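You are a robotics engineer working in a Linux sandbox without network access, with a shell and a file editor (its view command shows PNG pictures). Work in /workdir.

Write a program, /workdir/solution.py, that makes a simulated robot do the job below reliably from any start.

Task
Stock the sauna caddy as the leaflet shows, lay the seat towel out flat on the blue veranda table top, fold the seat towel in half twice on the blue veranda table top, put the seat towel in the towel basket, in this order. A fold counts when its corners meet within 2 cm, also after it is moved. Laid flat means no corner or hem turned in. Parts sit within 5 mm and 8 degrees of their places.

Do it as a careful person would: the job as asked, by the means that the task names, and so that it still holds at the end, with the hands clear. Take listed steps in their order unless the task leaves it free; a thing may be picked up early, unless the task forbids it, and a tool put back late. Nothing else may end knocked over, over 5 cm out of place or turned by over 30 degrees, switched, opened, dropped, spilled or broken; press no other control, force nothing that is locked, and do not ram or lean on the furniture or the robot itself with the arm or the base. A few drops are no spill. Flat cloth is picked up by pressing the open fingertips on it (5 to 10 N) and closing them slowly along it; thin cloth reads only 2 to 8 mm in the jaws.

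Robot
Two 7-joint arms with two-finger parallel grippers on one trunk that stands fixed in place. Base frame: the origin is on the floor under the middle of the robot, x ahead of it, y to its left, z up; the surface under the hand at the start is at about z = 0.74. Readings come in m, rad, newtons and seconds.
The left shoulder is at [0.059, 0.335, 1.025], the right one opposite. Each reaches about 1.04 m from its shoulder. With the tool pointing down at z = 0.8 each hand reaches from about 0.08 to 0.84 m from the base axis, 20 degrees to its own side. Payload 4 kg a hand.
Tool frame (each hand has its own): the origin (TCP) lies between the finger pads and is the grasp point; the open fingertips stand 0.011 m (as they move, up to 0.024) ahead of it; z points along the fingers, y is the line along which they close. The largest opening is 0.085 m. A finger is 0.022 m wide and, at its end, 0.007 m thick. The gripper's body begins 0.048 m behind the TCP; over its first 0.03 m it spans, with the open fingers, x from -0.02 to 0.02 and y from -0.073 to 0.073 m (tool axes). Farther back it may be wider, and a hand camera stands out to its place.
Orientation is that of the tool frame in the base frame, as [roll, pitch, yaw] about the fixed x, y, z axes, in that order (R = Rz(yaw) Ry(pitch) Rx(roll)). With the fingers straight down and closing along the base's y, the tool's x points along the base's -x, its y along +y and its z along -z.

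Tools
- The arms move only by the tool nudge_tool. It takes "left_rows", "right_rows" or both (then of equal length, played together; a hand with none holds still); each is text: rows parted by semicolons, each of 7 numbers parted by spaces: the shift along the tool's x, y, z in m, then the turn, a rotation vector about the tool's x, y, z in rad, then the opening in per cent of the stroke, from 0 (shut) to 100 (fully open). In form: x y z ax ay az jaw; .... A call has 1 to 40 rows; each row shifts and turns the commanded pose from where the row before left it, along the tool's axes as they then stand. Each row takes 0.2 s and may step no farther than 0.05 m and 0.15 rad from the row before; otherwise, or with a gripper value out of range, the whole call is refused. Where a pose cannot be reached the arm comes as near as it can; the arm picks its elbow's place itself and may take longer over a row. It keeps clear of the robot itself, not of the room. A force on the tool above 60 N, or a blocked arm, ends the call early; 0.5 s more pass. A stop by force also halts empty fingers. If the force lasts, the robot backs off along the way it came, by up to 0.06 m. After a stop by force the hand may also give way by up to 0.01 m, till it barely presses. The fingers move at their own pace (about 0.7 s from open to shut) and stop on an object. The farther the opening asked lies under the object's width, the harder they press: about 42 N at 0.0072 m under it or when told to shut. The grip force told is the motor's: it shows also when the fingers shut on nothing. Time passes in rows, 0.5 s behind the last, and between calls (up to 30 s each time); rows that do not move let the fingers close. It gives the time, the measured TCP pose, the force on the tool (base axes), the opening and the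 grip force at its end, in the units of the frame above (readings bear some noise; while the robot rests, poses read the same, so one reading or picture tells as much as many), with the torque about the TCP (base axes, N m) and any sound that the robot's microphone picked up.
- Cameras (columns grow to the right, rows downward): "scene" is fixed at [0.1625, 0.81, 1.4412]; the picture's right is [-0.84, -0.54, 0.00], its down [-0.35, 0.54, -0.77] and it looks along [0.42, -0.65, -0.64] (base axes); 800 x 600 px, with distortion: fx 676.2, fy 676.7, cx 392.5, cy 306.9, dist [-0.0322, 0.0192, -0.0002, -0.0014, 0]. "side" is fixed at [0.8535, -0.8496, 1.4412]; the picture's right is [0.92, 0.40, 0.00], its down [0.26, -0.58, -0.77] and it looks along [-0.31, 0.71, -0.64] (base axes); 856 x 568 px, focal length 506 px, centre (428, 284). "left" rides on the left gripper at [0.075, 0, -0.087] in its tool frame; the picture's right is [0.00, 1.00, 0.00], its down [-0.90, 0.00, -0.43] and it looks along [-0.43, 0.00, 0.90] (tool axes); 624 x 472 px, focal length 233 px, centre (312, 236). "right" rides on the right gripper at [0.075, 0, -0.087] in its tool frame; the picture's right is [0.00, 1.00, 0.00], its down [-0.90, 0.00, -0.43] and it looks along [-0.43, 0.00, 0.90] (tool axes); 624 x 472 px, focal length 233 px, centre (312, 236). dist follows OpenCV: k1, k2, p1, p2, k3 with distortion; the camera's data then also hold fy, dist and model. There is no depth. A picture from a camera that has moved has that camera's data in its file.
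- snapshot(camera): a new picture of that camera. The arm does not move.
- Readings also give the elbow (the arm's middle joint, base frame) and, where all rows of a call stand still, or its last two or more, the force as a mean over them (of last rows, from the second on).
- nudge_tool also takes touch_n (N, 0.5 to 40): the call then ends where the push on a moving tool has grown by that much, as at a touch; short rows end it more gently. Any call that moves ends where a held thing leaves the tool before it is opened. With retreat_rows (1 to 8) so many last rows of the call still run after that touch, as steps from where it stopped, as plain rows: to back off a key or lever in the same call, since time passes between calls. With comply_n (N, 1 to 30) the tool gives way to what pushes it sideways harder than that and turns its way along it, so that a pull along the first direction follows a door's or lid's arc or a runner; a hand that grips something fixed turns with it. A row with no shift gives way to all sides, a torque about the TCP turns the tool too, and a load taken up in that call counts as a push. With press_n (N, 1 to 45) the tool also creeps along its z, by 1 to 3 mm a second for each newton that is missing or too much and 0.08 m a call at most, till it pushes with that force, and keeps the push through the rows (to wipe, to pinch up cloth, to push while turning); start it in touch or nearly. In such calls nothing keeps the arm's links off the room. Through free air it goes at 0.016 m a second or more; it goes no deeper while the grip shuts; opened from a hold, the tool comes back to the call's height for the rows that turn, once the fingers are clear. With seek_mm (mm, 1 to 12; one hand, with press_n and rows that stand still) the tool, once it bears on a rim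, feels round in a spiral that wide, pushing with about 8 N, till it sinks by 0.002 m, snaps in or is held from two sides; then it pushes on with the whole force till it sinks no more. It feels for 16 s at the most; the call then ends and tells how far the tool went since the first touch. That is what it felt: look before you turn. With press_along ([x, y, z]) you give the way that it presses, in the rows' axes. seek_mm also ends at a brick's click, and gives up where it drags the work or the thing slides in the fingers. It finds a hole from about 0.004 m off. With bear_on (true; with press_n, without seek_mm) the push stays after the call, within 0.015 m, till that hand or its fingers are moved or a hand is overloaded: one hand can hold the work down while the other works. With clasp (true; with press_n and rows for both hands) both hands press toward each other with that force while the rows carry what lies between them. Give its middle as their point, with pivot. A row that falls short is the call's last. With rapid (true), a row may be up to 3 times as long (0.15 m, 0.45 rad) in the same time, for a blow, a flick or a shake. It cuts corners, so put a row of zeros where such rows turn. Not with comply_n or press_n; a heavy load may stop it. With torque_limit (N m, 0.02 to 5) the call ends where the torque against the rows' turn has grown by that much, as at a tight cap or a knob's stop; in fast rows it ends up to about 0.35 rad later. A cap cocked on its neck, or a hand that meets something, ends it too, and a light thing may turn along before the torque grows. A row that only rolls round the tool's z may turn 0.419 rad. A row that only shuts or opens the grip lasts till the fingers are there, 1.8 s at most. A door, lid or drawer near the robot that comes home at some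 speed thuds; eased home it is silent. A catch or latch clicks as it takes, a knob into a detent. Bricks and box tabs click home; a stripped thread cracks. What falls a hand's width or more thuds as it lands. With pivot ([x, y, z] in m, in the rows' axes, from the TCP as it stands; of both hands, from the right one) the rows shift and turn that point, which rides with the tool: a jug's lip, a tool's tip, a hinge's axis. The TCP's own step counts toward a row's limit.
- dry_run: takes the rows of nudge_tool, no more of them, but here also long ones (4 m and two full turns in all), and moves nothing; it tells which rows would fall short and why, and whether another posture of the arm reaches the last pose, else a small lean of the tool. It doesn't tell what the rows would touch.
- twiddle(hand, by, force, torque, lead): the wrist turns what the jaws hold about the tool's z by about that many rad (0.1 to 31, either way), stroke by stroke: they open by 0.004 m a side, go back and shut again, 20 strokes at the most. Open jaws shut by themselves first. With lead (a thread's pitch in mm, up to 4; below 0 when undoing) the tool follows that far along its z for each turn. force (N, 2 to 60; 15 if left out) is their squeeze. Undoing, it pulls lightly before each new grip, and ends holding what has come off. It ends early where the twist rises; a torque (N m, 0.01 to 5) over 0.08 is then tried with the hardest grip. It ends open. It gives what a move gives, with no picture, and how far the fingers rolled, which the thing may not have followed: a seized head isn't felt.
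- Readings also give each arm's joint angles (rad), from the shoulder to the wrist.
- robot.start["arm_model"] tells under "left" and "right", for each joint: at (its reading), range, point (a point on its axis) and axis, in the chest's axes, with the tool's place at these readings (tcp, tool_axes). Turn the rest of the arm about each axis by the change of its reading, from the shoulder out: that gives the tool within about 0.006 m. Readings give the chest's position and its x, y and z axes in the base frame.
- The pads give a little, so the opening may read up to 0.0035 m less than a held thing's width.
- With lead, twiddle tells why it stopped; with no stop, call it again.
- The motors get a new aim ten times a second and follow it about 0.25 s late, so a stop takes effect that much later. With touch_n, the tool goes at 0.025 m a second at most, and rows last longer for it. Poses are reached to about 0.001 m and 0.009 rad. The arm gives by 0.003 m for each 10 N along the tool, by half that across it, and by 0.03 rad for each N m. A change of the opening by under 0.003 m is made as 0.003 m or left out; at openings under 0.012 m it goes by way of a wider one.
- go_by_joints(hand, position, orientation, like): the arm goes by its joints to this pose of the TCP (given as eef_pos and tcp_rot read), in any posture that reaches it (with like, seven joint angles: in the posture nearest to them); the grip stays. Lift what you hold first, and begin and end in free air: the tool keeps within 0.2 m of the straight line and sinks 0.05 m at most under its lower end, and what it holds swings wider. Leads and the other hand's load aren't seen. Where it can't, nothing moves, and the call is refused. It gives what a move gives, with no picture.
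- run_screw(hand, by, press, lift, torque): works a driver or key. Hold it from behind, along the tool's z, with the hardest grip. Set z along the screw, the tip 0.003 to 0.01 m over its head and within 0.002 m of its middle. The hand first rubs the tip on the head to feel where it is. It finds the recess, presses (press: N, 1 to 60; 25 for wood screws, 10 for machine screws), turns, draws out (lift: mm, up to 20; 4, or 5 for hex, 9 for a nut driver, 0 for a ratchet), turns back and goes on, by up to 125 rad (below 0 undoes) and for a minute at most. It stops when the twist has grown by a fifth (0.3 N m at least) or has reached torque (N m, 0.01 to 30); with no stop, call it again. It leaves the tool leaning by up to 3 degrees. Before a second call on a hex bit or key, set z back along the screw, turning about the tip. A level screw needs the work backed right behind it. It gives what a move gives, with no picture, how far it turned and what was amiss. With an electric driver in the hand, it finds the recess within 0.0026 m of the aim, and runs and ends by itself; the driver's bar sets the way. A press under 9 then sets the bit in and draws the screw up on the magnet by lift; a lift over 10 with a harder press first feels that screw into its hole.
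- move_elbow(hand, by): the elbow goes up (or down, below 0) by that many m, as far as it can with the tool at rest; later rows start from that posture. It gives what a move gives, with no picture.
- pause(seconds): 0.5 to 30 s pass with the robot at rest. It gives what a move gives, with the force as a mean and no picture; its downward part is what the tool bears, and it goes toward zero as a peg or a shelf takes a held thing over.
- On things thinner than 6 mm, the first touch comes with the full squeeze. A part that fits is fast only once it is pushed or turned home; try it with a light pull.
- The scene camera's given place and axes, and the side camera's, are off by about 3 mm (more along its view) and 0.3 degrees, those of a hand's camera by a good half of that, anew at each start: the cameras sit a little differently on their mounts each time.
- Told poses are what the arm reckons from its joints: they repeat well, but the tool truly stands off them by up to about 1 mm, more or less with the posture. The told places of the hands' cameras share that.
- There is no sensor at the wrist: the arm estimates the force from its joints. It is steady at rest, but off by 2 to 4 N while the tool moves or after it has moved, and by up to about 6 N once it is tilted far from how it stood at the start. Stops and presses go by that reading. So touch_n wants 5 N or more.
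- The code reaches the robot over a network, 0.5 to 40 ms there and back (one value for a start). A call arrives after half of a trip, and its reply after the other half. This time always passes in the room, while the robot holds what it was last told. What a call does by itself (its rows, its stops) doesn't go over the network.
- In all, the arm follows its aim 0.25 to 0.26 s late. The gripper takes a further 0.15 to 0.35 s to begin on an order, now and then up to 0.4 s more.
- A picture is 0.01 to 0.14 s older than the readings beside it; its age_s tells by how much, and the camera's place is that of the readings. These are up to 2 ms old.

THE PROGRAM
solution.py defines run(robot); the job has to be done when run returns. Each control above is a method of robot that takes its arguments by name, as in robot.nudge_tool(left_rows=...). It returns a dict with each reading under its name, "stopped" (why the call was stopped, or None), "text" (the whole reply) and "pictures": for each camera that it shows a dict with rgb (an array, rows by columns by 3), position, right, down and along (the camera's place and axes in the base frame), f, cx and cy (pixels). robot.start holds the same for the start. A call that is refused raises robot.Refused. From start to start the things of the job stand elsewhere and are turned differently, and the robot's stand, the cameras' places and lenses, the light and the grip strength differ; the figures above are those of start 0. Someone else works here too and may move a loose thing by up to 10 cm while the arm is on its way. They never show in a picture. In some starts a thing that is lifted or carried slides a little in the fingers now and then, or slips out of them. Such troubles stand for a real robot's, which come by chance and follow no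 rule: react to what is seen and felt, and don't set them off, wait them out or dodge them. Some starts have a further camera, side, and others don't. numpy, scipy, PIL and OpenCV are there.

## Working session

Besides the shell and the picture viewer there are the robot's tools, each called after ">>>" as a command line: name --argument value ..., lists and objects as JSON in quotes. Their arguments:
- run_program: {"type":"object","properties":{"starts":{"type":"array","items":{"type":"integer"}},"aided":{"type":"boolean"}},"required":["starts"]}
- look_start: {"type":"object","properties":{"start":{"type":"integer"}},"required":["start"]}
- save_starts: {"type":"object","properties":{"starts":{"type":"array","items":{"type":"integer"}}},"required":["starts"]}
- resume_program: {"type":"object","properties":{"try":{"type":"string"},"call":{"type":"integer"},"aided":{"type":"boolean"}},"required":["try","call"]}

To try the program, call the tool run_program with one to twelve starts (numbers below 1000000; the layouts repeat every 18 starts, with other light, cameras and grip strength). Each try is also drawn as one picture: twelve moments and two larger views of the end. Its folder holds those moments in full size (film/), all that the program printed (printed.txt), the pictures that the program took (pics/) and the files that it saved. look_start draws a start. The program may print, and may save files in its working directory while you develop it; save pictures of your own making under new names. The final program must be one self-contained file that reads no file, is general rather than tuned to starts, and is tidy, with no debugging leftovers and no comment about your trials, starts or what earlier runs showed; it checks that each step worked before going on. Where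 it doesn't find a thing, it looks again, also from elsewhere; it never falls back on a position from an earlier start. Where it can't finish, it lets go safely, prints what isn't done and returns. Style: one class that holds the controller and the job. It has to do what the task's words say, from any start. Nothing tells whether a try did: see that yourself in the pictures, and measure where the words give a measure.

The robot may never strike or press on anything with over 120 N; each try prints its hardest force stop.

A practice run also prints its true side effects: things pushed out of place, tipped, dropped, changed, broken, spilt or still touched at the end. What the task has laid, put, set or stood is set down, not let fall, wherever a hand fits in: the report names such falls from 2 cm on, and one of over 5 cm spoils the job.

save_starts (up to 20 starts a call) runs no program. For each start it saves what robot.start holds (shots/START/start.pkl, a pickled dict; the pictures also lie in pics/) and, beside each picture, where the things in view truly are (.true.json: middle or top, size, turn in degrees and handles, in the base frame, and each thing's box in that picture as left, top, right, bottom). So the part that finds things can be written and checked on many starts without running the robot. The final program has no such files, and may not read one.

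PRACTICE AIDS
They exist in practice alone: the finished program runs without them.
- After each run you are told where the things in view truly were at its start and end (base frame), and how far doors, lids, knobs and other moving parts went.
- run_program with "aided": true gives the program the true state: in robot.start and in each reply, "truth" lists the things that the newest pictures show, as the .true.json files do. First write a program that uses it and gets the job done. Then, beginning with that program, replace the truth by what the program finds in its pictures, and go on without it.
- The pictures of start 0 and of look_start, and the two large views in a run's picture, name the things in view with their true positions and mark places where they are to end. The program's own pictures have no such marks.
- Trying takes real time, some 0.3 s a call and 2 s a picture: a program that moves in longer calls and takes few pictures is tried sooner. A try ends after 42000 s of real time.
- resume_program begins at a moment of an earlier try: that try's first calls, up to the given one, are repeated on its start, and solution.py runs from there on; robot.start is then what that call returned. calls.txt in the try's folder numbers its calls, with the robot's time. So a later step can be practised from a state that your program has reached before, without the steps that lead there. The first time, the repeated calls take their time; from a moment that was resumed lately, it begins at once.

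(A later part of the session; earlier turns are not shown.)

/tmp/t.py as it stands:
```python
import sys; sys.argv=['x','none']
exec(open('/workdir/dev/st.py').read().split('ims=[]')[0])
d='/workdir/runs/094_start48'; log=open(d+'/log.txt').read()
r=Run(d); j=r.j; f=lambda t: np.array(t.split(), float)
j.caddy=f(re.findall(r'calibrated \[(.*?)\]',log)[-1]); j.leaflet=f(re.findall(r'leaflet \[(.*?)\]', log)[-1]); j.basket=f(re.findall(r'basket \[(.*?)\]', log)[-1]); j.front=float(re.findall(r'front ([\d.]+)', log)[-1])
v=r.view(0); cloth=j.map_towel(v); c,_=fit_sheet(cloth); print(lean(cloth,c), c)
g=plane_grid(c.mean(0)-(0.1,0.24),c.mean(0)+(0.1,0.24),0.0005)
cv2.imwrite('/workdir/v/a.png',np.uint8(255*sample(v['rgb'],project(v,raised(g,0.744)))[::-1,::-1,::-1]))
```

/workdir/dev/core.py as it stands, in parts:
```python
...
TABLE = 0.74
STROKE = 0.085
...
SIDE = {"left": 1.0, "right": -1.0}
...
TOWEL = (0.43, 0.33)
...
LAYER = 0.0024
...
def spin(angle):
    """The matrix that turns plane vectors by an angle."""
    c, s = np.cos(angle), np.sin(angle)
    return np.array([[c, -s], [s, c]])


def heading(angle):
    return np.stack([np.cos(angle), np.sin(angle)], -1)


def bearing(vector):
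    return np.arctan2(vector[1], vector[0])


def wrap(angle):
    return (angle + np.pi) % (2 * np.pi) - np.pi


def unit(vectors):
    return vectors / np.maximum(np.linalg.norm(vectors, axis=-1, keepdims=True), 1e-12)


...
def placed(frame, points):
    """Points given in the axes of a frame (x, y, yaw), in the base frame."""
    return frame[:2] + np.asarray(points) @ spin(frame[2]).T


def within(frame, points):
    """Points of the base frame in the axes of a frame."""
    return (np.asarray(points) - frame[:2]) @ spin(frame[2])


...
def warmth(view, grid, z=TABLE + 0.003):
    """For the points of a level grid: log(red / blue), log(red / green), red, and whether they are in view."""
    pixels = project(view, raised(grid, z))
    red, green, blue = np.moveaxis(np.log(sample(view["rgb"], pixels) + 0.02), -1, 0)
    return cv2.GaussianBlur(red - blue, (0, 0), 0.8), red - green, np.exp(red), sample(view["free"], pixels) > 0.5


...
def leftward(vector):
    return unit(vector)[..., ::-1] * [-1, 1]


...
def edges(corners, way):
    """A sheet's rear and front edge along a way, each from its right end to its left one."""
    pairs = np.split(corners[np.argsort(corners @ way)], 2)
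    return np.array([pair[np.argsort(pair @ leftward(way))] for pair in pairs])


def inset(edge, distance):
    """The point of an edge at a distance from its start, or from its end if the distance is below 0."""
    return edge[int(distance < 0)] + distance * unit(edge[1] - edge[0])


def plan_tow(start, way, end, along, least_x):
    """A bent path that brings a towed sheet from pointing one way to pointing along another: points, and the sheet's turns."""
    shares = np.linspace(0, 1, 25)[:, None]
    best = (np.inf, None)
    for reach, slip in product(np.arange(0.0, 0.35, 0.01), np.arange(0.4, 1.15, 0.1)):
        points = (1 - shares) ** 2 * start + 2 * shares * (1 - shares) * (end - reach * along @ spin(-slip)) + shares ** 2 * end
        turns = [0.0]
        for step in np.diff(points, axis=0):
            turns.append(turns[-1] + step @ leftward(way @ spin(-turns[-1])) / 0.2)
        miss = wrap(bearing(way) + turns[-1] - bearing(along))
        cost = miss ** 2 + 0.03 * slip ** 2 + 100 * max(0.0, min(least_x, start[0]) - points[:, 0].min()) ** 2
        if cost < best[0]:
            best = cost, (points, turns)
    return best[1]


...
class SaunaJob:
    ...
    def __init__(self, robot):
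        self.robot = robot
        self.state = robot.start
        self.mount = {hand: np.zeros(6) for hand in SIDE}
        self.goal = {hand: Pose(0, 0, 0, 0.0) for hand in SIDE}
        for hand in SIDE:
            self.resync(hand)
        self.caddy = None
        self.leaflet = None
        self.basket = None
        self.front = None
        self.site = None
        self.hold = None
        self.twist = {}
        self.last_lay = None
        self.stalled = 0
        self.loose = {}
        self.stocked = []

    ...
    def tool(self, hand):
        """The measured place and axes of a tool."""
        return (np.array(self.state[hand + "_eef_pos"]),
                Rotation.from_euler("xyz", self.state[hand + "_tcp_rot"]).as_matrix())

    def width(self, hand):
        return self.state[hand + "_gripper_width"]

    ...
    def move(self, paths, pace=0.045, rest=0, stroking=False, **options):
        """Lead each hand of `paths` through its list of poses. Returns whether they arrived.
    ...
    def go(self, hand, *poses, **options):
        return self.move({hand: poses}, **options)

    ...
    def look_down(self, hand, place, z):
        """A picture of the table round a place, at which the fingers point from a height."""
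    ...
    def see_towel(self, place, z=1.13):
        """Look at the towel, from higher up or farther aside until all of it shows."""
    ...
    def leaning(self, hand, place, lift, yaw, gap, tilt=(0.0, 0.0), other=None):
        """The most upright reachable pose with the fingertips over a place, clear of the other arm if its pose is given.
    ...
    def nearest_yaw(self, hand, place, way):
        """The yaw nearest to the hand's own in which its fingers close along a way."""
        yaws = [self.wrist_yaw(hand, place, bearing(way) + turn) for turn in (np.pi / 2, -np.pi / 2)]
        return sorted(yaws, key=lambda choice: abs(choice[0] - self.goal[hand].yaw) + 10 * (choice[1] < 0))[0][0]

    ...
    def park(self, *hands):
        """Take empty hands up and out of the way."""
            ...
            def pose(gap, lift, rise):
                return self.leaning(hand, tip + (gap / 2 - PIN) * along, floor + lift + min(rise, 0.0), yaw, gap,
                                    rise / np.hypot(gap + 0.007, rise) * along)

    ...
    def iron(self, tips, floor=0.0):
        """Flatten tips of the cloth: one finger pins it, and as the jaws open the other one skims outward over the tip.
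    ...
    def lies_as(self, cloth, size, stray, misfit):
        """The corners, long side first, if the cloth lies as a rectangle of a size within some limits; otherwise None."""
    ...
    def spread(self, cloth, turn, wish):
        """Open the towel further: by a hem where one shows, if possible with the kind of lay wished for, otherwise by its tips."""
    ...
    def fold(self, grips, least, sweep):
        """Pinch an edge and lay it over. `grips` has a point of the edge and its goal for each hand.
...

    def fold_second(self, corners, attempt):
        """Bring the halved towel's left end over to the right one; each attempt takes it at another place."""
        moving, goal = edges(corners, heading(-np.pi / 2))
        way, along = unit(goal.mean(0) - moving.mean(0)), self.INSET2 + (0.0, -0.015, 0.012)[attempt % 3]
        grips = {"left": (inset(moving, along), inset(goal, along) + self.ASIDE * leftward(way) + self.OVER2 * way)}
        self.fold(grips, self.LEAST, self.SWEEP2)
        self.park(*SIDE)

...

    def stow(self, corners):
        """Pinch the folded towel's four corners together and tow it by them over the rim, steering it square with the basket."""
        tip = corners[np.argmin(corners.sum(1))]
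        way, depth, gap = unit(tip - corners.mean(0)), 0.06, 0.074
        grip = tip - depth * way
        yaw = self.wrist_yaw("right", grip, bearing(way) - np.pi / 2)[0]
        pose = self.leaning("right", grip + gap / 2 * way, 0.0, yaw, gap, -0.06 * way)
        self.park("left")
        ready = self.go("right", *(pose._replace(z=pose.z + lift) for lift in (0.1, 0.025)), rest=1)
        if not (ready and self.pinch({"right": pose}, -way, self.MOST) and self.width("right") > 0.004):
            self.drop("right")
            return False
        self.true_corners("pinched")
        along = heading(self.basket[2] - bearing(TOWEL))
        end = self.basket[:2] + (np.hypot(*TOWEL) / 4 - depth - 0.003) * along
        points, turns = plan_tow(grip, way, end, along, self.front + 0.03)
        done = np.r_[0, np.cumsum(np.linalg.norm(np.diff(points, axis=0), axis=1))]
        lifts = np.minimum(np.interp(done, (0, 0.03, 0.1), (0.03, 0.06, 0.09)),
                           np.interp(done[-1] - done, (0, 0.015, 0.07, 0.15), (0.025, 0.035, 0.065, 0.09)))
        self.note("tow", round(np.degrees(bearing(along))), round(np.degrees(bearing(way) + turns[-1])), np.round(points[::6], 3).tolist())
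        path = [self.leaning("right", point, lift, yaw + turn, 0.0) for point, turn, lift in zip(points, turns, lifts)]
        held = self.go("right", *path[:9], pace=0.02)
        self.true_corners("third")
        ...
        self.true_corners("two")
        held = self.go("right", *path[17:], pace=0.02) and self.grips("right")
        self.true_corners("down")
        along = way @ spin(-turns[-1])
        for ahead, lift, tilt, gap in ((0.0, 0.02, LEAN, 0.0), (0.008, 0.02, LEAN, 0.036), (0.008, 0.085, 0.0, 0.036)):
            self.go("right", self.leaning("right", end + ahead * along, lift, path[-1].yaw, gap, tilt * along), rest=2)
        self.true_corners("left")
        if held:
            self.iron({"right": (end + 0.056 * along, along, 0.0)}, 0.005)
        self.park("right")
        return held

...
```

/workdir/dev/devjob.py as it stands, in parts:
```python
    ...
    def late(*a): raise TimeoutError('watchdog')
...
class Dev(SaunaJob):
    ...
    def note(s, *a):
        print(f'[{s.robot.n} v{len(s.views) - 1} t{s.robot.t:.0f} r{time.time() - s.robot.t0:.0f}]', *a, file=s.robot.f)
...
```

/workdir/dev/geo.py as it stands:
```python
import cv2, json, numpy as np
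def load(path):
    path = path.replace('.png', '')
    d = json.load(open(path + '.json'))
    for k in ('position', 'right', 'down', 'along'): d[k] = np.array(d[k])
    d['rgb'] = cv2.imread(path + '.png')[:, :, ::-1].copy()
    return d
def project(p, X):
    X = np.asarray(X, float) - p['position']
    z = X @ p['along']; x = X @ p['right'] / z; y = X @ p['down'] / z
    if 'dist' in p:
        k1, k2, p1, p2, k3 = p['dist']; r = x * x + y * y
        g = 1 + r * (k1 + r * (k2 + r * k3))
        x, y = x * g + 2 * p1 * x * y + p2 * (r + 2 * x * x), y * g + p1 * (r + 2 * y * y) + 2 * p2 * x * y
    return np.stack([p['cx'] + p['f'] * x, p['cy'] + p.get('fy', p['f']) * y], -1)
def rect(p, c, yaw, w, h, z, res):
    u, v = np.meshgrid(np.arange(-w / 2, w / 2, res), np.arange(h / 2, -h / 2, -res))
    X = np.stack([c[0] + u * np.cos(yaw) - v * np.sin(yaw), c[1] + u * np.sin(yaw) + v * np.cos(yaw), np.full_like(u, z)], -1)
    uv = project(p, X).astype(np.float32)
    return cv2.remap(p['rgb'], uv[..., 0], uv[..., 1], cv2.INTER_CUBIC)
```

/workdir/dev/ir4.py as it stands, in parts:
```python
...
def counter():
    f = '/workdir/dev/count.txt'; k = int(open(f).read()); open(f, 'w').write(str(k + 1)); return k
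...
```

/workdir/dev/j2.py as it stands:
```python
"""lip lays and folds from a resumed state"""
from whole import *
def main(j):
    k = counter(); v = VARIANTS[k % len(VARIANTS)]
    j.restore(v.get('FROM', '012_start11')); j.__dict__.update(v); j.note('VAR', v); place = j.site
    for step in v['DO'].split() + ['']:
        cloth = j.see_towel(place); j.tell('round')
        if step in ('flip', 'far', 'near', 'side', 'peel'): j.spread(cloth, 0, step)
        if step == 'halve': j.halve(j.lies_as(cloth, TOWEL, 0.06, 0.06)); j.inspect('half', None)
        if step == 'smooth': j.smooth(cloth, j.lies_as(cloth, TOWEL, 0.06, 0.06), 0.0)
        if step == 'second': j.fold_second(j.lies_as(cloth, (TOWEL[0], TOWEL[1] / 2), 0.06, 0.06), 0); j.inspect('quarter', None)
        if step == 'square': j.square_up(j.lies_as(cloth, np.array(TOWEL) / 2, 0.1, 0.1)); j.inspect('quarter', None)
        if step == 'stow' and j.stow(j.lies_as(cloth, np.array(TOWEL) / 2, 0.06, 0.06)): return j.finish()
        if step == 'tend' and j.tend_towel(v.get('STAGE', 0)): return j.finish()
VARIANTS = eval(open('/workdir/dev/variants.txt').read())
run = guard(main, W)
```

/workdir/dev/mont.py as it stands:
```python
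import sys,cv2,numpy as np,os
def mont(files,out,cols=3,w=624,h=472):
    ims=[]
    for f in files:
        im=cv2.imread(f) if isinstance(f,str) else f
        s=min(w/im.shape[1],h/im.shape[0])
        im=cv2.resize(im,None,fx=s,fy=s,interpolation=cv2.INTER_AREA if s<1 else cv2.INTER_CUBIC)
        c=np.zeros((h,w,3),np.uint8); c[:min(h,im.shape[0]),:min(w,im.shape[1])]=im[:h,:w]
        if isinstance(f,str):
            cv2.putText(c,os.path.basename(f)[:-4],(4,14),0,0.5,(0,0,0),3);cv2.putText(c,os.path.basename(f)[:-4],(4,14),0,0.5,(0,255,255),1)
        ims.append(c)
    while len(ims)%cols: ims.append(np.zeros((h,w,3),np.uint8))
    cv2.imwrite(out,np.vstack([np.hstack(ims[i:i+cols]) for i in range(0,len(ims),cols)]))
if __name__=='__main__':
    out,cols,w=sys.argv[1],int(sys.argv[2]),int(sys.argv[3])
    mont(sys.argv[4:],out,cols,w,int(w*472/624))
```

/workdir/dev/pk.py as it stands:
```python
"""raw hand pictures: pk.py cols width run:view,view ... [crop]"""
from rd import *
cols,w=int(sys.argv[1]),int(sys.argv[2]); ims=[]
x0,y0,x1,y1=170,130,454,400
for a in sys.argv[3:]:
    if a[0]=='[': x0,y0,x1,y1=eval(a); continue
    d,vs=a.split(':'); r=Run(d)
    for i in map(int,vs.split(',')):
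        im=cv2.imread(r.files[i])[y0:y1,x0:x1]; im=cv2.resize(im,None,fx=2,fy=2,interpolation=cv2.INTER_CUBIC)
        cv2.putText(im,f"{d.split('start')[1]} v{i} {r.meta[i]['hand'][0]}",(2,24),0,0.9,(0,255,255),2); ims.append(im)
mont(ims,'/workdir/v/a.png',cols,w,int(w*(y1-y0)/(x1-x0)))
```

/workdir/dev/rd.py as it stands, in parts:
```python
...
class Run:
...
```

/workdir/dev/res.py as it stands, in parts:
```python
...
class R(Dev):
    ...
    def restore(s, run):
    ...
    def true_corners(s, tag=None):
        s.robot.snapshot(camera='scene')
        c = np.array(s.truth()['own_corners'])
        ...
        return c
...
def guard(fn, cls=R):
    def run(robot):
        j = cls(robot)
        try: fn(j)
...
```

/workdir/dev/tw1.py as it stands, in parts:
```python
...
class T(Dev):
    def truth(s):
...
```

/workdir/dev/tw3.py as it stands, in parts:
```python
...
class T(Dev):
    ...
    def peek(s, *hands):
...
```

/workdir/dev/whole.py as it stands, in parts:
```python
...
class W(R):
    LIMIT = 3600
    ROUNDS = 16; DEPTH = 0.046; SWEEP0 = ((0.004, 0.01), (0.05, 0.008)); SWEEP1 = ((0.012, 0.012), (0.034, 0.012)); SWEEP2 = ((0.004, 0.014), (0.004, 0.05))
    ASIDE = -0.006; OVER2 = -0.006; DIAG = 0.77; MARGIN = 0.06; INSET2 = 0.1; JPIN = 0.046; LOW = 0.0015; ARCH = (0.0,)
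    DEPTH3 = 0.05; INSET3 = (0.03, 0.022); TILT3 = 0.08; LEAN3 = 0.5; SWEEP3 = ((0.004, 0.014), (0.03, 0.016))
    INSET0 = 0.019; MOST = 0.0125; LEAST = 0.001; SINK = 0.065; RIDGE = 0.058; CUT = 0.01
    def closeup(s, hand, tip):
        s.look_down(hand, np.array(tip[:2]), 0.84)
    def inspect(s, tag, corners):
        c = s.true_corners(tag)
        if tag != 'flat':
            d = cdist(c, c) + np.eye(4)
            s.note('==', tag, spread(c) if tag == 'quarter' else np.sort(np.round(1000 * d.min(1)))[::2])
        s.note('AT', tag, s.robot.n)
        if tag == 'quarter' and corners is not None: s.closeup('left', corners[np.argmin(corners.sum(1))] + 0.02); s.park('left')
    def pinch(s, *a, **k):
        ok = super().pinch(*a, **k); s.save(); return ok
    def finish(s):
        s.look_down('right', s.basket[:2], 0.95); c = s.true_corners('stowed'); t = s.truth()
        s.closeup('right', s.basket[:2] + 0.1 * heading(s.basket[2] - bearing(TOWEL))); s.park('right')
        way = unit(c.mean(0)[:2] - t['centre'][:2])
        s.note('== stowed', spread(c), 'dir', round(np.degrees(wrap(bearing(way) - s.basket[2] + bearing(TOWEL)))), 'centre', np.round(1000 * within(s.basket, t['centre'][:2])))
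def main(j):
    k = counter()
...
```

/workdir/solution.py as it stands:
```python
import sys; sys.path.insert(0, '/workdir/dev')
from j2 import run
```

View /workdir/v/a.png

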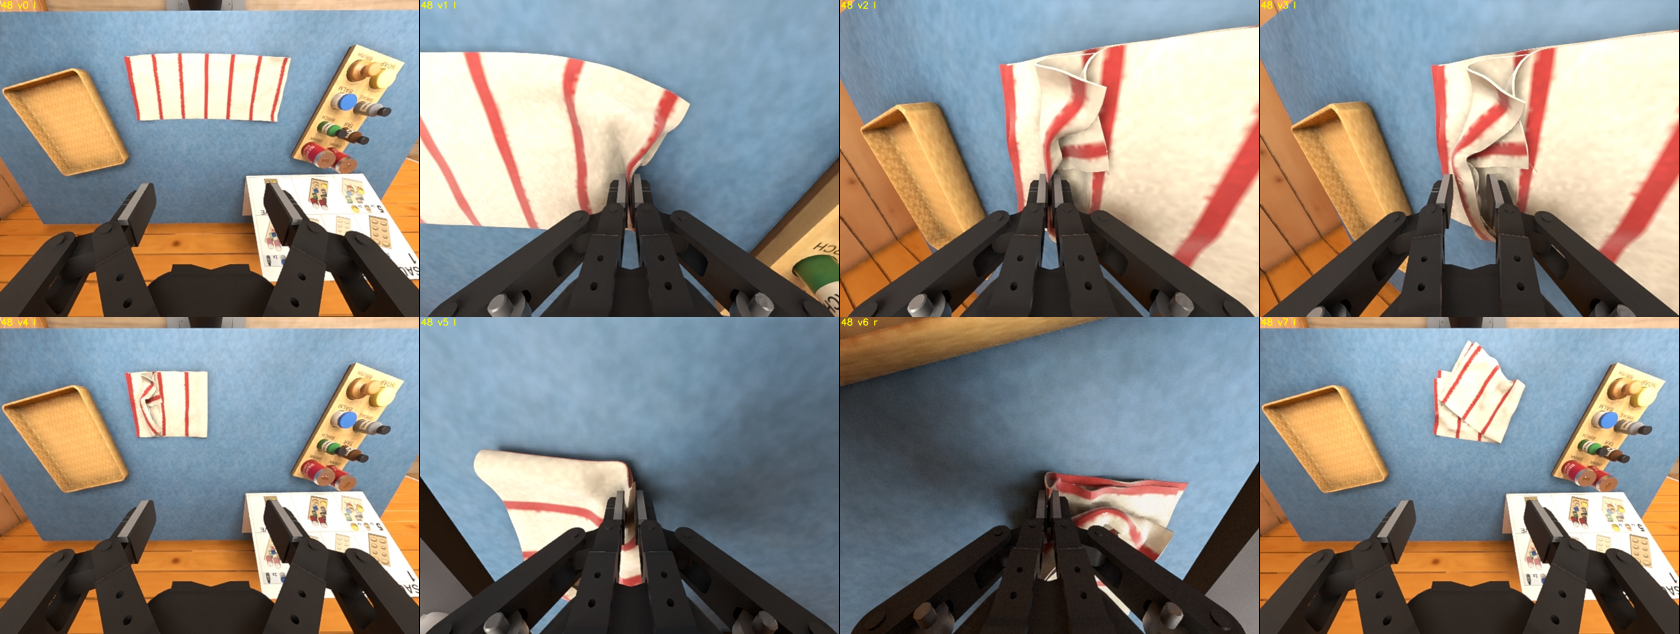

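```bash
cd /workdir/dev; cp /tmp/t.py t.py; python t.py; cat ../runs/036*/solution.py | head -5; grep -h "" ../runs/036*/log.txt | sed -n 6,22p | cut -c1-200; grep -ln "ft_force" *.py
```

```text
0.0009999999999998725 [[ 0.3069 -0.206 ]
 [ 0.4741 -0.2027]
 [ 0.4829  0.2252]
 [ 0.3132  0.2349]]
import sys; sys.path.insert(0, '/workdir/dev')
from ir13 import run
[0 v-1 t482 r0] VAR {'mode': 'one', 'depth': 0.05, 'lift': 0.08}
[2 v0 t483 r1] sheet [13. -7. -3.  3.] stray 6.0 area 1.033
[3 v0 t483 r2] == start [368. -59. 750.] [[-12, -5, 21], [-6, -19, -9], [-14, -15, -4]] spread 33 top 0.771
[6 v0 t490 r10] touch 0.7546 [0.7, -1.8, 0.9]
[7 v0 t497 r43] slid [1.3, 1.1, 2.2] 0.7545
[11 v1 t502 r50] == slid [598. -63. 750.] [[-2, 13, 21], [-18, 13, -9], [-12, 19, -4]] spread 34 top 0.771
[13 v2 t506 r52] sheet [15. -5. -4.  2.] stray 11.3 area 1.035
[16 v2 t514 r59] touch right [ 0.633 -0.219  0.761 -0.414 -0.     0.07   0.062] 0.0001
[17 v2 t517 r79] shut [(0.0083, [1.1, -3.9, 8.5])]
[18 v2 t520 r95] eased [0.0076]
[20 v3 t520 r96] == pinched [598. -60. 751.] [[0, 9, 23], [-16, 13, -10], [-9, 20, -5]] spread 36 top 0.783
[22 v3 t522 r106] == before [ 535. -196.  746.] [[2, 22, 8], [-12, 11, -5], [-5, 16, 1]] spread 23 top 0.853
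[25 v4 t524 r115] == over [ 508. -255.  750.] [[5, 22, 6], [-12, 8, -9], [-7, 13, -7]] spread 26 top 0.852
[28 v5 t526 r130] == in [ 463. -344.  762.] [[14, 0, 23], [1, 18, -16], [4, 16, -10]] spread 44 top 0.788
[34 v7 t532 r145] == stowed [ 458. -353.  761.] [[14, 1, 24], [2, 19, -15], [5, 16, -9]] spread 44 top 0.785
core.py
core_012.py
core_032.py
core_037.py
core_040.py
core_051.py
core_053.py
core_078.py
core_083.py
core_084.py
core_089.py
core_092.py
core_093.py
ex.py
f2.py
ir1.py
ir13.py
ir15.py
ir2.py
ir4.py
j1.py
lib0.py
o2.py
sc.py
ti.py
tw1.py
tw2.py
```

```bash
cd /workdir/dev; grep -n -B8 -A4 "'slid'" ir13.py | head -30
```

```text
5-def slide(j, corners, goal, turn):
6-    middle = corners.mean(0); hand = 'right'
7-    yaw = -0.3
8-    at = lambda share, lift: j.leaning(hand, middle + share * (goal - middle), lift, yaw + share * turn, STROKE)
9-    j.park('left'); j.go(hand, at(0, 0.1), at(0, 0.025), rest=1)
10-    j.go(hand, at(0, 0.0), touch_n=5); z = j.tool(hand)[0][2]
11-    j.note('touch', z, j.state[hand + '_ft_force'])
12-    j.go(hand, *[at(s, 0)._replace(z=z - 0.0005) for s in np.linspace(0, 1, 16)], rest=1)
13:    j.note('slid', j.state[hand + '_ft_force'], j.tool(hand)[0][2]); j.peek(hand)
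14-    j.go(hand, at(1, 0.1)); j.park(hand)
15-def main(j):
16-    j.restore('012_start11'); k = counter(); v = VARIANTS[k % len(VARIANTS)]; j.note('VAR', v)
17-    corners = j.lies_as(j.see_towel(j.site, 1.0), np.array(TOWEL) / 2, 0.06, 0.07); rel(j, 'start')
18-    way = heading(j.basket[2] - np.pi / 2)
19-    goal = j.basket[:2] - (BASKET[1] / 2 + 0.09 + 0.0825) * way
20-    long = corners[1] - corners[0]; long = long * np.sign(long[1])
21:    slide(j, corners, goal, wrap(j.basket[2] - bearing(long))); rel(j, 'slid')
22-    corners = j.lies_as(j.see_towel(goal, 1.0), np.array(TOWEL) / 2, 0.06, 0.07)
23-    near, far = sorted(sorted(corners, key=lambda c: -c @ way)[:2], key=lambda c: c[0])
24-    depth = v['depth']; gap = depth + 0.012
25-    wall = j.basket[:2] - BASKET[1] / 2 * way; end = j.basket[:2] + (0.0825 - depth + 0.012) * way
```

View /workdir/v/a.png

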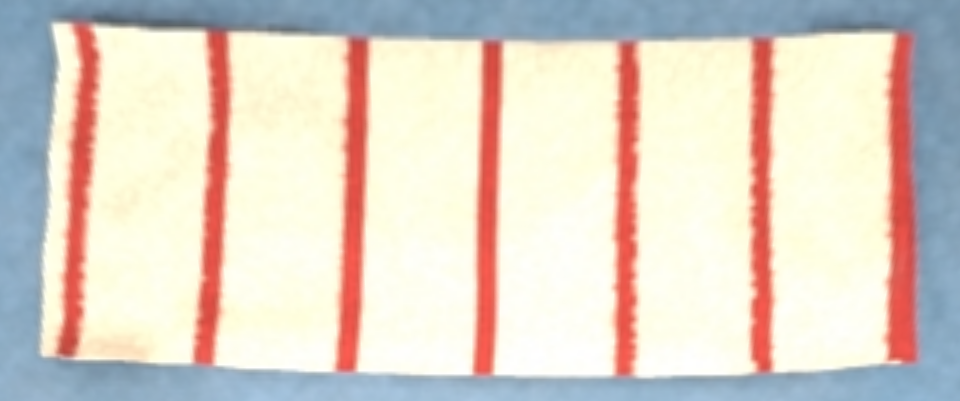

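```bash
cd /workdir/dev; cp core.py core_094.py; cat > /tmp/ed.py <<'EOF'
import re
p='/workdir/dev/core.py'; s=open(p).read()
a=s.index('    def fold_second('); b=s.index('    def stow(')
s=s[:a]+'''    def margins(self, hand, edge, inward):
        """Along a short edge of the cloth: how far the outline lies beyond the inner side of the top layer's last stripe."""
        view = self.look_down(hand, edge.mean(0) + (0.04, 0.0), 0.88)
        depths = np.arange(-0.02, 0.05, 0.0004)
        grid = np.linspace(*edge, 55)[3:-3, None] + depths[:, None] * inward
        warm, redness, _, shown = warmth(view, grid, TABLE + 2 * LAYER)
        cloth = warm > (np.median(warm[:, depths < -0.01]) + np.percentile(warm[:, depths > 0.03], 40)) / 2
        red = redness > (np.median(redness[:, depths > 0.03]) + np.percentile(redness, 95)) / 2
        found = depths[::-1][red[:, ::-1].argmax(1)] - depths[cloth.argmax(1)]
        self.note("margins", hand, np.round(1000 * np.where(shown.all(1), found, np.nan))[::4])
        return np.where(shown.all(1), found, np.nan)

    def fold_second(self, corners, hand, attempt):
        """Bring the halved towel's end on a hand's side over to the other end. Returns whether both layers came along."""
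        moving, goal = edges(corners, heading(-SIDE[hand] * np.pi / 2))[:, ::int(SIDE[hand])]
        way, along = unit(goal.mean(0) - moving.mean(0)), self.INSET2 + (0.0, -0.015, 0.012)[attempt % 3]
        across = SIDE[hand] * leftward(way)
        grips = {hand: (inset(moving, along), inset(goal, along) + self.ASIDE * across + self.OVER2 * way)}
        folded = self.fold(grips, self.LEAST, self.SWEEP2)
        if folded:
            self.iron({hand: (goal[0], unit(way - self.DIAG * across), 0.0)}, 2 * LAYER)
            self.nose = way - across
        self.park(*SIDE)
        return folded

    def bearings(self, corners):
        """Of the folded towel: the tip where its corners meet, the way toward it, and that way as it is to be in the basket."""
        tip = np.argmax(corners @ self.nose)
        way = unit(corners[tip] - corners.mean(0))
        side = np.sign(way @ leftward(corners[tip] - corners[tip ^ 1]))
        return corners[tip], way, heading(self.basket[2] - np.pi / 2 - side * (np.pi / 2 - bearing(TOWEL)))

    def line_up(self, corners):
        """Rest the fingertips on the folded towel and slide it to where it points at the basket."""
        _, way, along = self.bearings(corners)
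        side = np.sign(along @ heading(self.basket[2]))
        start, end = corners.mean(0), np.clip(placed(self.basket, (-self.STAGE_U * side, 0.31)), (self.front + 0.15, -1), (0.68, 1))
        turn = wrap(self.basket[2] - np.pi / 2 - self.STAGE_A * side - bearing(way) - 1) + 1
        path = [self.leaning("right", start + share * (end - start), 0.0, share * turn - max(turn, 0) - 0.3, STROKE)
                for share in np.linspace(0, 1, 16)]
        self.park("left")
        if self.go("right", *(path[0]._replace(z=path[0].z + lift) for lift in (0.1, 0.03)), rest=1):
            self.go("right", path[0], touch_n=5)
            level = self.tool("right")[0][2] - path[0].z - 0.0005
            self.note("rest", round(level, 4), self.state["right_ft_force"])
            self.go("right", *(pose._replace(z=pose.z + level) for pose in path), rest=1, stroking=True)
            self.note("slid", self.state["right_ft_force"])
            self.nose = way @ spin(-turn)
        self.park("right")

'''+s[b:]
s=s.replace('''        tip = corners[np.argmin(corners.sum(1))]
        way, depth, gap = unit(tip - corners.mean(0)), 0.06, 0.074
''','''        tip, way, along = self.bearings(corners)
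        depth, gap = self.DEPTH4, self.DEPTH4 + 0.014
''')
s=s.replace('''        along = heading(self.basket[2] - bearing(TOWEL))
        end = self.basket[:2] + (np.hypot(*TOWEL) / 4 - depth - 0.003) * along''','''        end = self.basket[:2] + (np.hypot(*TOWEL) / 4 - depth - 0.008) * along''')
s=s.replace("self.iron({\"right\": (end + 0.056 * along, along, 0.0)}, 0.005)","self.iron({\"right\": (end + (depth - 0.004) * along, along, 0.0)}, 0.005)")
s=s.replace("np.arange(0.4, 1.15, 0.1)):","np.sign(along @ leftward(way)) * np.arange(0.2, 1.15, 0.1)):")
s=s.replace("leftward(way @ spin(-turns[-1])) / 0.2)","leftward(way @ spin(-turns[-1])) / 0.17)")
s=s.replace("        self.last_lay = None\n        self.stalled = 0","        self.last_lay = None\n        self.nose = None\n        self.stalled = 0")
open(p,'w').write(s)
p='/workdir/dev/whole.py'; s=open(p).read()
s=s.replace("ASIDE = -0.006; OVER2 = -0.006","ASIDE = -0.003; OVER2 = -0.007").replace("INSET2 = 0.1","INSET2 = 0.06")
s=re.sub(r"    DEPTH3 = .*\n","    DEPTH4 = 0.06; STAGE_U = 0.1; STAGE_A = 0.15\n",s)
s=s.replace("MOST = 0.0125; LEAST = 0.001","MOST = 0.0098; LEAST = 0.0045")
s=s.replace("corners[np.argmin(corners.sum(1))] + 0.02","corners[np.argmax(corners @ s.nose)] - 0.02 * s.nose")
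a=s.index("    def finish"); b=s.index("def main")
s=s[:a]+'''    def finish(s):
        s.look_down('right', s.basket[:2], 0.95); c = s.true_corners('stowed'); t = s.truth()
        s.closeup('right', 0.75 * c.mean(0)[:2] + 0.25 * s.basket[:2]); s.park('right')
        way = unit(c.mean(0)[:2] - t['centre'][:2])
        s.note('== stowed', spread(c), 'over', round(abs(np.degrees(wrap(bearing(way) - s.basket[2] + np.pi / 2))) - 52.5), 'centre', np.round(1000 * within(s.basket, t['centre'][:2])))
'''+s[b:]
open(p,'w').write(s)
p='/workdir/dev/j2.py'; s=open(p).read()
a=s.index("        if step == 'second'"); b=s.index("        if step == 'stow'")
s=s[:a]+'''        if step in SIDE:
            half = j.lies_as(cloth, (TOWEL[0], TOWEL[1] / 2), 0.06, 0.06)
            if not j.fold_second(half, step, 0): return
            j.inspect('quarter', None)
        if step == 'ends':
            half = j.lies_as(cloth, (TOWEL[0], TOWEL[1] / 2), 0.06, 0.06)
            for h in SIDE:
                e = edges(half, heading(-SIDE[h] * np.pi / 2))[:, ::int(SIDE[h])]; j.margins(h, e[0], unit(e[1].mean(0) - e[0].mean(0))); j.park(h)
        if step == 'line': q = j.lies_as(cloth, np.array(TOWEL) / 2, 0.06, 0.06); j.inspect('quarter', q); j.line_up(q); j.inspect('quarter', None)
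'''+s[b:]
open(p,'w').write(s)
EOF
python /tmp/ed.py; grep -n "OVER2\|ASIDE" ../runs/093_start36/log.txt | head -2; echo "[dict(FROM='093_start48', DO='ends right line stow')]" > variants.txt; echo 0 > count.txt; python -c "import j2"
```

```text
(no output)
```

>>> resume_program --try "093_start48" --call 270 --aided true

```text
start 48: the program ran to its end; ended at 509 s after 20 calls; force stops 0; side effects: none; picture: runs/095_start48/film.png
truly, at the start (base frame, m): sauna caddy middle [0.467, 0.405, 0.751], turned -106.0 degrees; brown scent bottle middle [0.365, 0.054, 0.785], turned -21.0 degrees; green scent bottle middle [0.593, 0.131, 0.785], turned -97.0 degrees; grey scent bottle middle [0.605, 0.192, 0.785], turned -51.0 degrees; foot balm pot middle [0.309, 0.153, 0.766], turned 176.0 degrees; round yellow soap middle [0.596, 0.03, 0.758], turned 32.0 degrees; round bath brush middle [0.281, 0.073, 0.773], turned -104.0 degrees; berry cordial can middle [0.476, 0.241, 0.786], turned 92.0 degrees; berry cordial can middle [0.479, 0.103, 0.786], turned 64.0 degrees; seat towel middle [0.396, -0.065, 0.759], its own corners [[0.406, 0.04, 0.741], [0.461, -0.108, 0.741], [0.342, -0.18, 0.742], [0.297, -0.013, 0.756]], 27% lying open; blue veranda table top top [0.57, 0.0, 0.74], turned -90.0 degrees; towel basket top [0.498, -0.392, 0.745], turned -77.0 degrees; sauna caddy leaflet middle [0.773, 0.359, 0.873], turned -89.0 degrees; towel basket middle [0.498, -0.392, 0.76], turned -77.0 degrees
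truly, at the end (base frame, m): sauna caddy middle [0.467, 0.405, 0.751], turned -106.0 degrees; brown scent bottle middle [0.517, 0.426, 0.793], turned -54.0 degrees; green scent bottle middle [0.498, 0.361, 0.793], turned -33.0 degrees; grey scent bottle middle [0.444, 0.448, 0.793], turned -51.0 degrees; foot balm pot middle [0.424, 0.379, 0.774], turned -172.0 degrees; round yellow soap middle [0.37, 0.468, 0.766], turned 36.0 degrees; round bath brush middle [0.35, 0.402, 0.781], turned -104.0 degrees; berry cordial can middle [0.573, 0.34, 0.794], turned -5.0 degrees; berry cordial can middle [0.592, 0.407, 0.794], turned 60.0 degrees; seat towel middle [0.39, 0.011, 0.742], its own corners [[0.317, 0.229, 0.744], [0.313, -0.199, 0.743], [0.314, -0.205, 0.741], [0.322, 0.226, 0.741]], 50% lying open; blue veranda table top top [0.57, 0.0, 0.74], turned -90.0 degrees; towel basket top [0.498, -0.392, 0.745], turned -77.0 degrees; towel basket middle [0.498, -0.392, 0.76], turned -77.0 degrees
```

```bash
cd /workdir; cat > dev/lg <<'EOF'
#!/bin/bash
# last run's log, short
d=$(ls -d /workdir/runs/${1:-[0-9]}* | tail -1); echo $d; tail -n +6 $d/log.txt | grep -v "T round\|AT \| level \| touch " | sed 's/, /,/g; s/ t[0-9]* r/ r/' | cut -c1-${2:-170}
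EOF
chmod +x dev/lg; dev/lg
```

```text
/workdir/runs/095_start48
[0 v-1 r0] VAR {'FROM': '093_start48','DO': 'ends right line stow'}
[2 v0 r2] sheet [-2.  5. 11.  2.] stray 8.0 area 1.04
[4 v1 r4] margins left [20. 20. 21. 20. 20. 20. 20. 22. 20. 21. 20. 20. 19.]
[7 v2 r8] margins right [52. 16. 15. 15. 15. 13. 13. 12. 12. 12. 12. 11. 10.]
[8 v2 r10] HOME right [-2.543,-0.096,-2.482,1.534,-0.068,1.532,3.007]
[11 v3 r17] sheet [-2.  3. 11.  3.] stray 7.3 area 1.042
[15 v3 r45] shut [(0.0074,[0.2,-4.0,11.6])]
[16 v3 r62] eased [0.0027]
```

```bash
cd /workdir/dev; python pk.py 3 520 '[100,60,524,400]' '095_start48:1,2,4'; cat ir16.py | head -50; cat wv.py
```

```text
from ex import *
def watch(j, tag):
    j.watch(); c = j.true_corners(); j.note('C', tag, np.round((c[:2] - (0, 0, 0.741)) * 1000).astype(int).tolist())
class W(R):
    def watch(s): s.look('right')
def main(j):
    j.restore('012_start11'); k = counter()
    c = j.true_corners('half')[0][:2]; inward = np.array([1.0, 0])
    j.park(*SIDE); way = np.array([0, 1.0]); place = c + (0.02, -0.115)
    yaw = j.wrist_yaw('right', place, bearing(way))[0]
    eye = j.leaning('right', place, 0.015, yaw, STROKE, 0.55 * way)
    j.go('right', j.leaning('right', place, 0.13, yaw, STROKE), eye, rest=1)
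    gap = 0.08
    for n, v in enumerate(VARIANTS[k]):
        edge = j.true_corners()[0][:2] + (0, 0.014)
        at = lambda along, lift, g=gap, tilt=0.13: j.leaning('left', edge + (along + g / 2) * inward, lift, np.pi / 2, g, tilt * inward)
        j.go('left', at(-0.012, 0.05 if n else 0.13), at(-0.012, 0.015), rest=1)
        j.go('left', at(-0.012, -0.006), touch_n=6); dz = j.tool('left')[0][2] - at(-0.012, 0).z
        for leg in v:
            j.go('left', *(at(a / 1000, dz + h / 1000) for a, h in leg), pace=0.005, rest=1); watch(j, str(leg[-1]))
        a, h = v[-1][-1]
        j.go('left', at(-0.015, h / 1000 + 0.002), at(-0.015, 0.03), pace=0.02, rest=1)
VARIANTS = [[[[(3, 0.3), (7, 6), (12, 11)], [(20, 11)], [(30, 11)], [(40, 11)]],
             [[(3, 0.3), (7, 6), (12, 11)], [(20, 7)], [(30, 4)], [(40, 3)]],
             [[(3, 0.3), (6, 3), (10, 6)], [(20, 6)], [(30, 6)], [(40, 6)]],
             [[(10, 0.3)], [(20, 0.3)], [(30, 0.3)], [(40, 0.3)]]]]
run = guard(main, W)
"""wv.py cols width run [x0 y0 x1 y1] : the watching camera's views, upright"""
from rd import *
r=Run(sys.argv[3]); x0,y0,x1,y1=[int(a) for a in sys.argv[4:8]] or (200,170,420,330); ims=[]
for i,m in enumerate(r.meta):
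    if m['by']=='watch':
        im=cv2.imread(r.files[i])[y0:y1,x0:x1][::-1,::-1]; im=cv2.resize(im,None,fx=3,fy=3,interpolation=cv2.INTER_CUBIC)
        cv2.putText(im,'v%d'%i,(2,24),0,0.9,(0,255,255),2); ims.append(im)
w=int(sys.argv[2]); mont(ims,'/workdir/v/a.png',int(sys.argv[1]),w,int(w*(y1-y0)/(x1-x0)))
```

View /workdir/v/a.png

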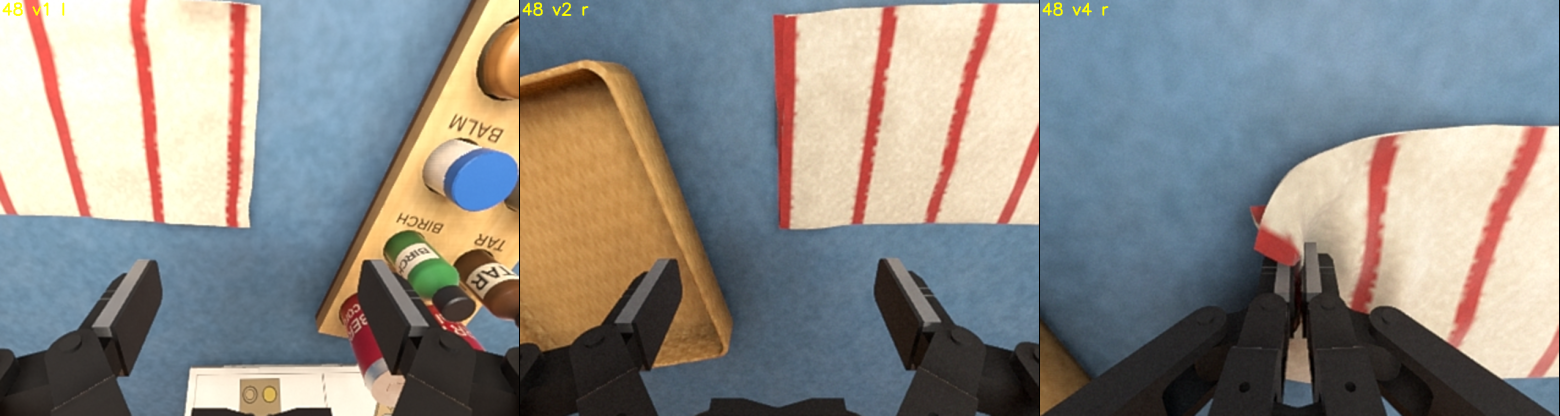

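```bash
cd /workdir/dev
cat > ps.py <<'EOF'
"""pinch scan on a half"""
from whole import *
def edge_at(j, hand, point, inward):
    view = j.look_down(hand, point + (0.045, 0.0), 0.86)
    depths = np.arange(-0.02, 0.04, 0.0004)
    grid = (point + np.outer(np.linspace(-0.01, 0.01, 11), leftward(inward)))[:, None] + depths[:, None] * inward
    warm, _, _, shown = warmth(view, grid, TABLE + LAYER)
    step = np.median(warm[:, depths < -0.01]) + 0.35
    return point + np.median(depths[(warm > step).argmax(1)]) * inward
def glide(j, hand, edge, way, steps):
    """steps: outer position, outer height, inner position, inner height (mm, pad-side corners), push"""
    yaw = j.nearest_yaw(hand, edge, way)
    def pose(o, oz, i, iz, push=0.0):
        o, oz, i, iz, push = np.array([o, oz, i, iz, push]) / 1000
        tilt = (iz - oz) / np.hypot(i - o + 0.007, iz - oz)
        return j.leaning(hand, edge + (o + i) / 2 * way, min(oz, iz) - push + 0.002 * abs(tilt), yaw, (i - o) / np.sqrt(1 - tilt ** 2), tilt * way)
    first = pose(*steps[0][:4])
    j.go(hand, first._replace(z=first.z + 0.08), first._replace(z=first.z + 0.02), rest=1)
    j.go(hand, first._replace(z=first.z - 0.006), touch_n=6)
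    level = j.tool(hand)[0][2] - first.z
    P = [pose(*s) for s in steps]; P = P + P[-1:] * 2
    P = [late._replace(z=late.z + level, gap=p.gap, x=late.x + 0.001 * (k % 2) * np.cos(yaw), y=late.y + 0.001 * (k % 2) * np.sin(yaw)) for k, (late, p) in enumerate(zip(P[:1] + P, P))]
    j.move({hand: P}, rest=2, stroking=True); shut = j.width(hand), j.state[hand + '_ft_force'][2]
    j.move({hand: [P[-1]._replace(z=P[-1].z + r) for r in np.geomspace(0.0015, 0.02, 6)]}); eased = j.width(hand)
    at = edge + steps[-1][2] / 1000 * way
    j.go(hand, j.leaning(hand, at + 0.005 * way, 0.06, yaw, 0.0), rest=1); j.peek(hand); c = j.true_corners()
    near = np.argsort(np.linalg.norm(c[:, :2] - edge, axis=1))[:2]
    j.note('RES level', round(level * 1000, 1), 'shut', shut, 'eased', eased, j.width(hand), 'z', np.round(1000 * (c[near, 2] - 0.741)))
    j.go(hand, j.leaning(hand, at, 0.01, yaw, 0.0)); j.go(hand, j.leaning(hand, at - 0.01 * way, 0.012, yaw, 0.04), rest=1); j.go(hand, j.leaning(hand, at, 0.12, yaw, 0.04))
def vee(d=46, push=3.5, floor=3.3, keep=True, up=0.0):
    out = np.linspace(-12, d, 2 + int((d + 12) / 5.6))
    return [(o, 0, d, min(floor, 0.22 * (d - o + 7)) if keep else 0.05 * (d - o + 7), push) for o in out]
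def page(d=34, adv=5, push=1.0, top=12, floor=4.3):
    s = [(o, 0, d, floor, 1.5) for o in np.linspace(-8, adv, 4)]
    s += [(adv + a, top * z, d, floor, push) for a, z in ((3, 0.33), (6, 0.67), (9, 1), (12, 1), (15, 0.95), (18, 0.9))]
    o = adv + 18
    return s + [(o, 9.5, d, 7, 0), (o, 7, (o + d) / 2, 7, 0), (o + 2, 7, o + 2, 7, 0)]
def main(j):
    v = eval(open('/workdir/dev/variants.txt').read()); v = v[counter() % len(v)]
    j.restore(v['FROM']); j.note('VAR', v['FROM']); j.park(*SIDE)
    half = j.lies_as(j.see_towel(j.site), (TOWEL[0], TOWEL[1] / 2), 0.06, 0.06); j.park('left')
    for spot, text in v['DO']:
        hand = 'left' if spot[0] in 'Ll' else 'right'
        e = edges(half, heading(-SIDE[hand] * np.pi / 2))[:, ::int(SIDE[hand])]
        way, across = unit(e[1].mean(0) - e[0].mean(0)), unit(e[0, 1] - e[0, 0])
        if spot[0] in 'lr': way, across = across, way
        guess = e[0, 0] + int(spot[1:]) / 1000 * across; edge = edge_at(j, hand, guess, way)
        j.note('TEST', spot, text, 'edge', round(1000 * (edge - guess) @ way, 1))
        glide(j, hand, edge, way, eval(text)); j.park(hand)
run = guard(main, W)
EOF
echo "[dict(FROM='093_start48', DO=[('R60','page()'),('L60','page(adv=7,d=36)'),('r150','page()'),('l150','page(adv=7,d=36)')]),
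dict(FROM='093_start48', DO=[('R60','vee()'),('L60','vee()'),('r150','vee(push=7)'),('l150','vee(push=7)')])]" > variants.txt; echo 0 > count.txt; python -c "import ps"; sed -i 's/from j2 import/from ps import/' ../solution.py; cat ../solution.py
```

```text
import sys; sys.path.insert(0, '/workdir/dev')
from ps import run
```

>>> resume_program --try "093_start48" --call 270 --aided true

```text
start 48: the program ran to its end; ended at 569 s after 57 calls; force stops 0; side effects: none; picture: runs/096_start48/film.png
truly, at the start (base frame, m): sauna caddy middle [0.467, 0.405, 0.751], turned -106.0 degrees; brown scent bottle middle [0.365, 0.054, 0.785], turned -21.0 degrees; green scent bottle middle [0.593, 0.131, 0.785], turned -97.0 degrees; grey scent bottle middle [0.605, 0.192, 0.785], turned -51.0 degrees; foot balm pot middle [0.309, 0.153, 0.766], turned 176.0 degrees; round yellow soap middle [0.596, 0.03, 0.758], turned 32.0 degrees; round bath brush middle [0.281, 0.073, 0.773], turned -104.0 degrees; berry cordial can middle [0.476, 0.241, 0.786], turned 92.0 degrees; berry cordial can middle [0.479, 0.103, 0.786], turned 64.0 degrees; seat towel middle [0.396, -0.065, 0.759], its own corners [[0.406, 0.04, 0.741], [0.461, -0.108, 0.741], [0.342, -0.18, 0.742], [0.297, -0.013, 0.756]], 27% lying open; blue veranda table top top [0.57, 0.0, 0.74], turned -90.0 degrees; towel basket top [0.498, -0.392, 0.745], turned -77.0 degrees; sauna caddy leaflet middle [0.773, 0.359, 0.873], turned -89.0 degrees; towel basket middle [0.498, -0.392, 0.76], turned -77.0 degrees
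truly, at the end (base frame, m): sauna caddy middle [0.467, 0.405, 0.751], turned -106.0 degrees; brown scent bottle middle [0.517, 0.426, 0.793], turned -54.0 degrees; green scent bottle middle [0.498, 0.361, 0.793], turned -33.0 degrees; grey scent bottle middle [0.444, 0.448, 0.793], turned -51.0 degrees; foot balm pot middle [0.424, 0.379, 0.774], turned -172.0 degrees; round yellow soap middle [0.37, 0.468, 0.766], turned 36.0 degrees; round bath brush middle [0.35, 0.402, 0.781], turned -104.0 degrees; berry cordial can middle [0.573, 0.34, 0.794], turned -5.0 degrees; berry cordial can middle [0.592, 0.407, 0.794], turned 60.0 degrees; seat towel middle [0.376, 0.008, 0.744], its own corners [[0.283, 0.191, 0.742], [0.284, -0.171, 0.742], [0.283, -0.179, 0.741], [0.303, 0.215, 0.741]], 47% lying open; blue veranda table top top [0.57, 0.0, 0.74], turned -90.0 degrees; towel basket top [0.498, -0.392, 0.745], turned -77.0 degrees; towel basket middle [0.498, -0.392, 0.76], turned -77.0 degrees
```

>>> resume_program --try "093_start48" --call 270 --aided true

```text
start 48: the program ran to its end; ended at 568 s after 57 calls; force stops 0; side effects: none; picture: runs/097_start48/film.png
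truly, at the start (base frame, m): sauna caddy middle [0.467, 0.405, 0.751], turned -106.0 degrees; brown scent bottle middle [0.365, 0.054, 0.785], turned -21.0 degrees; green scent bottle middle [0.593, 0.131, 0.785], turned -97.0 degrees; grey scent bottle middle [0.605, 0.192, 0.785], turned -51.0 degrees; foot balm pot middle [0.309, 0.153, 0.766], turned 176.0 degrees; round yellow soap middle [0.596, 0.03, 0.758], turned 32.0 degrees; round bath brush middle [0.281, 0.073, 0.773], turned -104.0 degrees; berry cordial can middle [0.476, 0.241, 0.786], turned 92.0 degrees; berry cordial can middle [0.479, 0.103, 0.786], turned 64.0 degrees; seat towel middle [0.396, -0.065, 0.759], its own corners [[0.406, 0.04, 0.741], [0.461, -0.108, 0.741], [0.342, -0.18, 0.742], [0.297, -0.013, 0.756]], 27% lying open; blue veranda table top top [0.57, 0.0, 0.74], turned -90.0 degrees; towel basket top [0.498, -0.392, 0.745], turned -77.0 degrees; sauna caddy leaflet middle [0.773, 0.359, 0.873], turned -89.0 degrees; towel basket middle [0.498, -0.392, 0.76], turned -77.0 degrees
truly, at the end (base frame, m): sauna caddy middle [0.467, 0.405, 0.751], turned -106.0 degrees; brown scent bottle middle [0.517, 0.426, 0.793], turned -54.0 degrees; green scent bottle middle [0.498, 0.361, 0.793], turned -33.0 degrees; grey scent bottle middle [0.444, 0.448, 0.793], turned -51.0 degrees; foot balm pot middle [0.424, 0.379, 0.774], turned -172.0 degrees; round yellow soap middle [0.37, 0.468, 0.766], turned 36.0 degrees; round bath brush middle [0.35, 0.402, 0.781], turned -104.0 degrees; berry cordial can middle [0.573, 0.34, 0.794], turned -5.0 degrees; berry cordial can middle [0.592, 0.407, 0.794], turned 60.0 degrees; seat towel middle [0.392, 0.005, 0.744], its own corners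 [[0.31, 0.202, 0.742], [0.305, -0.192, 0.743], [0.302, -0.197, 0.741], [0.31, 0.2, 0.741]], 48% lying open; blue veranda table top top [0.57, 0.0, 0.74], turned -90.0 degrees; towel basket top [0.498, -0.392, 0.745], turned -77.0 degrees; towel basket middle [0.498, -0.392, 0.76], turned -77.0 degrees
```

```bash
cd /workdir; dev/lg 096; dev/lg 097; cd dev; cat > by.py <<'EOF'
"""by.py cols width crop name runs... : pictures taken by a function"""
from rd import *
cols,w=int(sys.argv[1]),int(sys.argv[2]); x0,y0,x1,y1=eval(sys.argv[3]); ims=[]
for a in sys.argv[5:]:
  for d in sorted(glob.glob('/workdir/runs/'+a+'*')):
    r=Run(d)
    for i,m in enumerate(r.meta):
        if m['by'] in sys.argv[4].split(','):
            im=cv2.imread(r.files[i])[y0:y1,x0:x1]; im=cv2.resize(im,None,fx=2,fy=2,interpolation=cv2.INTER_CUBIC)
            cv2.putText(im,f"{d.split('/')[-1].replace('_start','s')} v{i} {m['hand'][0]}",(2,24),0,0.9,(0,255,255),2); ims.append(im)
mont(ims,'/workdir/v/a.png',cols,w,int(w*(y1-y0)/(x1-x0)))
EOF
python by.py 4 380 '[170,110,454,380]' peek 096 097
```

```text
/workdir/runs/096_start48
[0 v-1 r0] VAR 093_start48
[1 v-1 r2] HOME right [-2.546,-0.091,-2.505,1.541,-0.052,1.527,2.981]
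[4 v0 r10] sheet [-2.  4. 11.  3.] stray 7.5 area 1.042
[7 v1 r13] TEST R60 page() edge -2.4
[20 v3 r77] TEST L60 page(adv=7,d=36) edge 1.6
[33 v5 r139] TEST r150 page() edge -1.2
[46 v7 r207] TEST l150 page(adv=7,d=36) edge -4.4
/workdir/runs/097_start48
[0 v-1 r0] VAR 093_start48
[1 v-1 r2] HOME right [-2.546,-0.091,-2.505,1.541,-0.052,1.527,2.981]
[4 v0 r9] sheet [-2.  3. 11.  3.] stray 7.9 area 1.041
[7 v1 r13] TEST R60 vee() edge -2.4
[20 v3 r72] TEST L60 vee() edge 5.2
[33 v5 r120] TEST r150 vee(push=7) edge -0.8
[46 v7 r167] TEST l150 vee(push=7) edge 1.6
```

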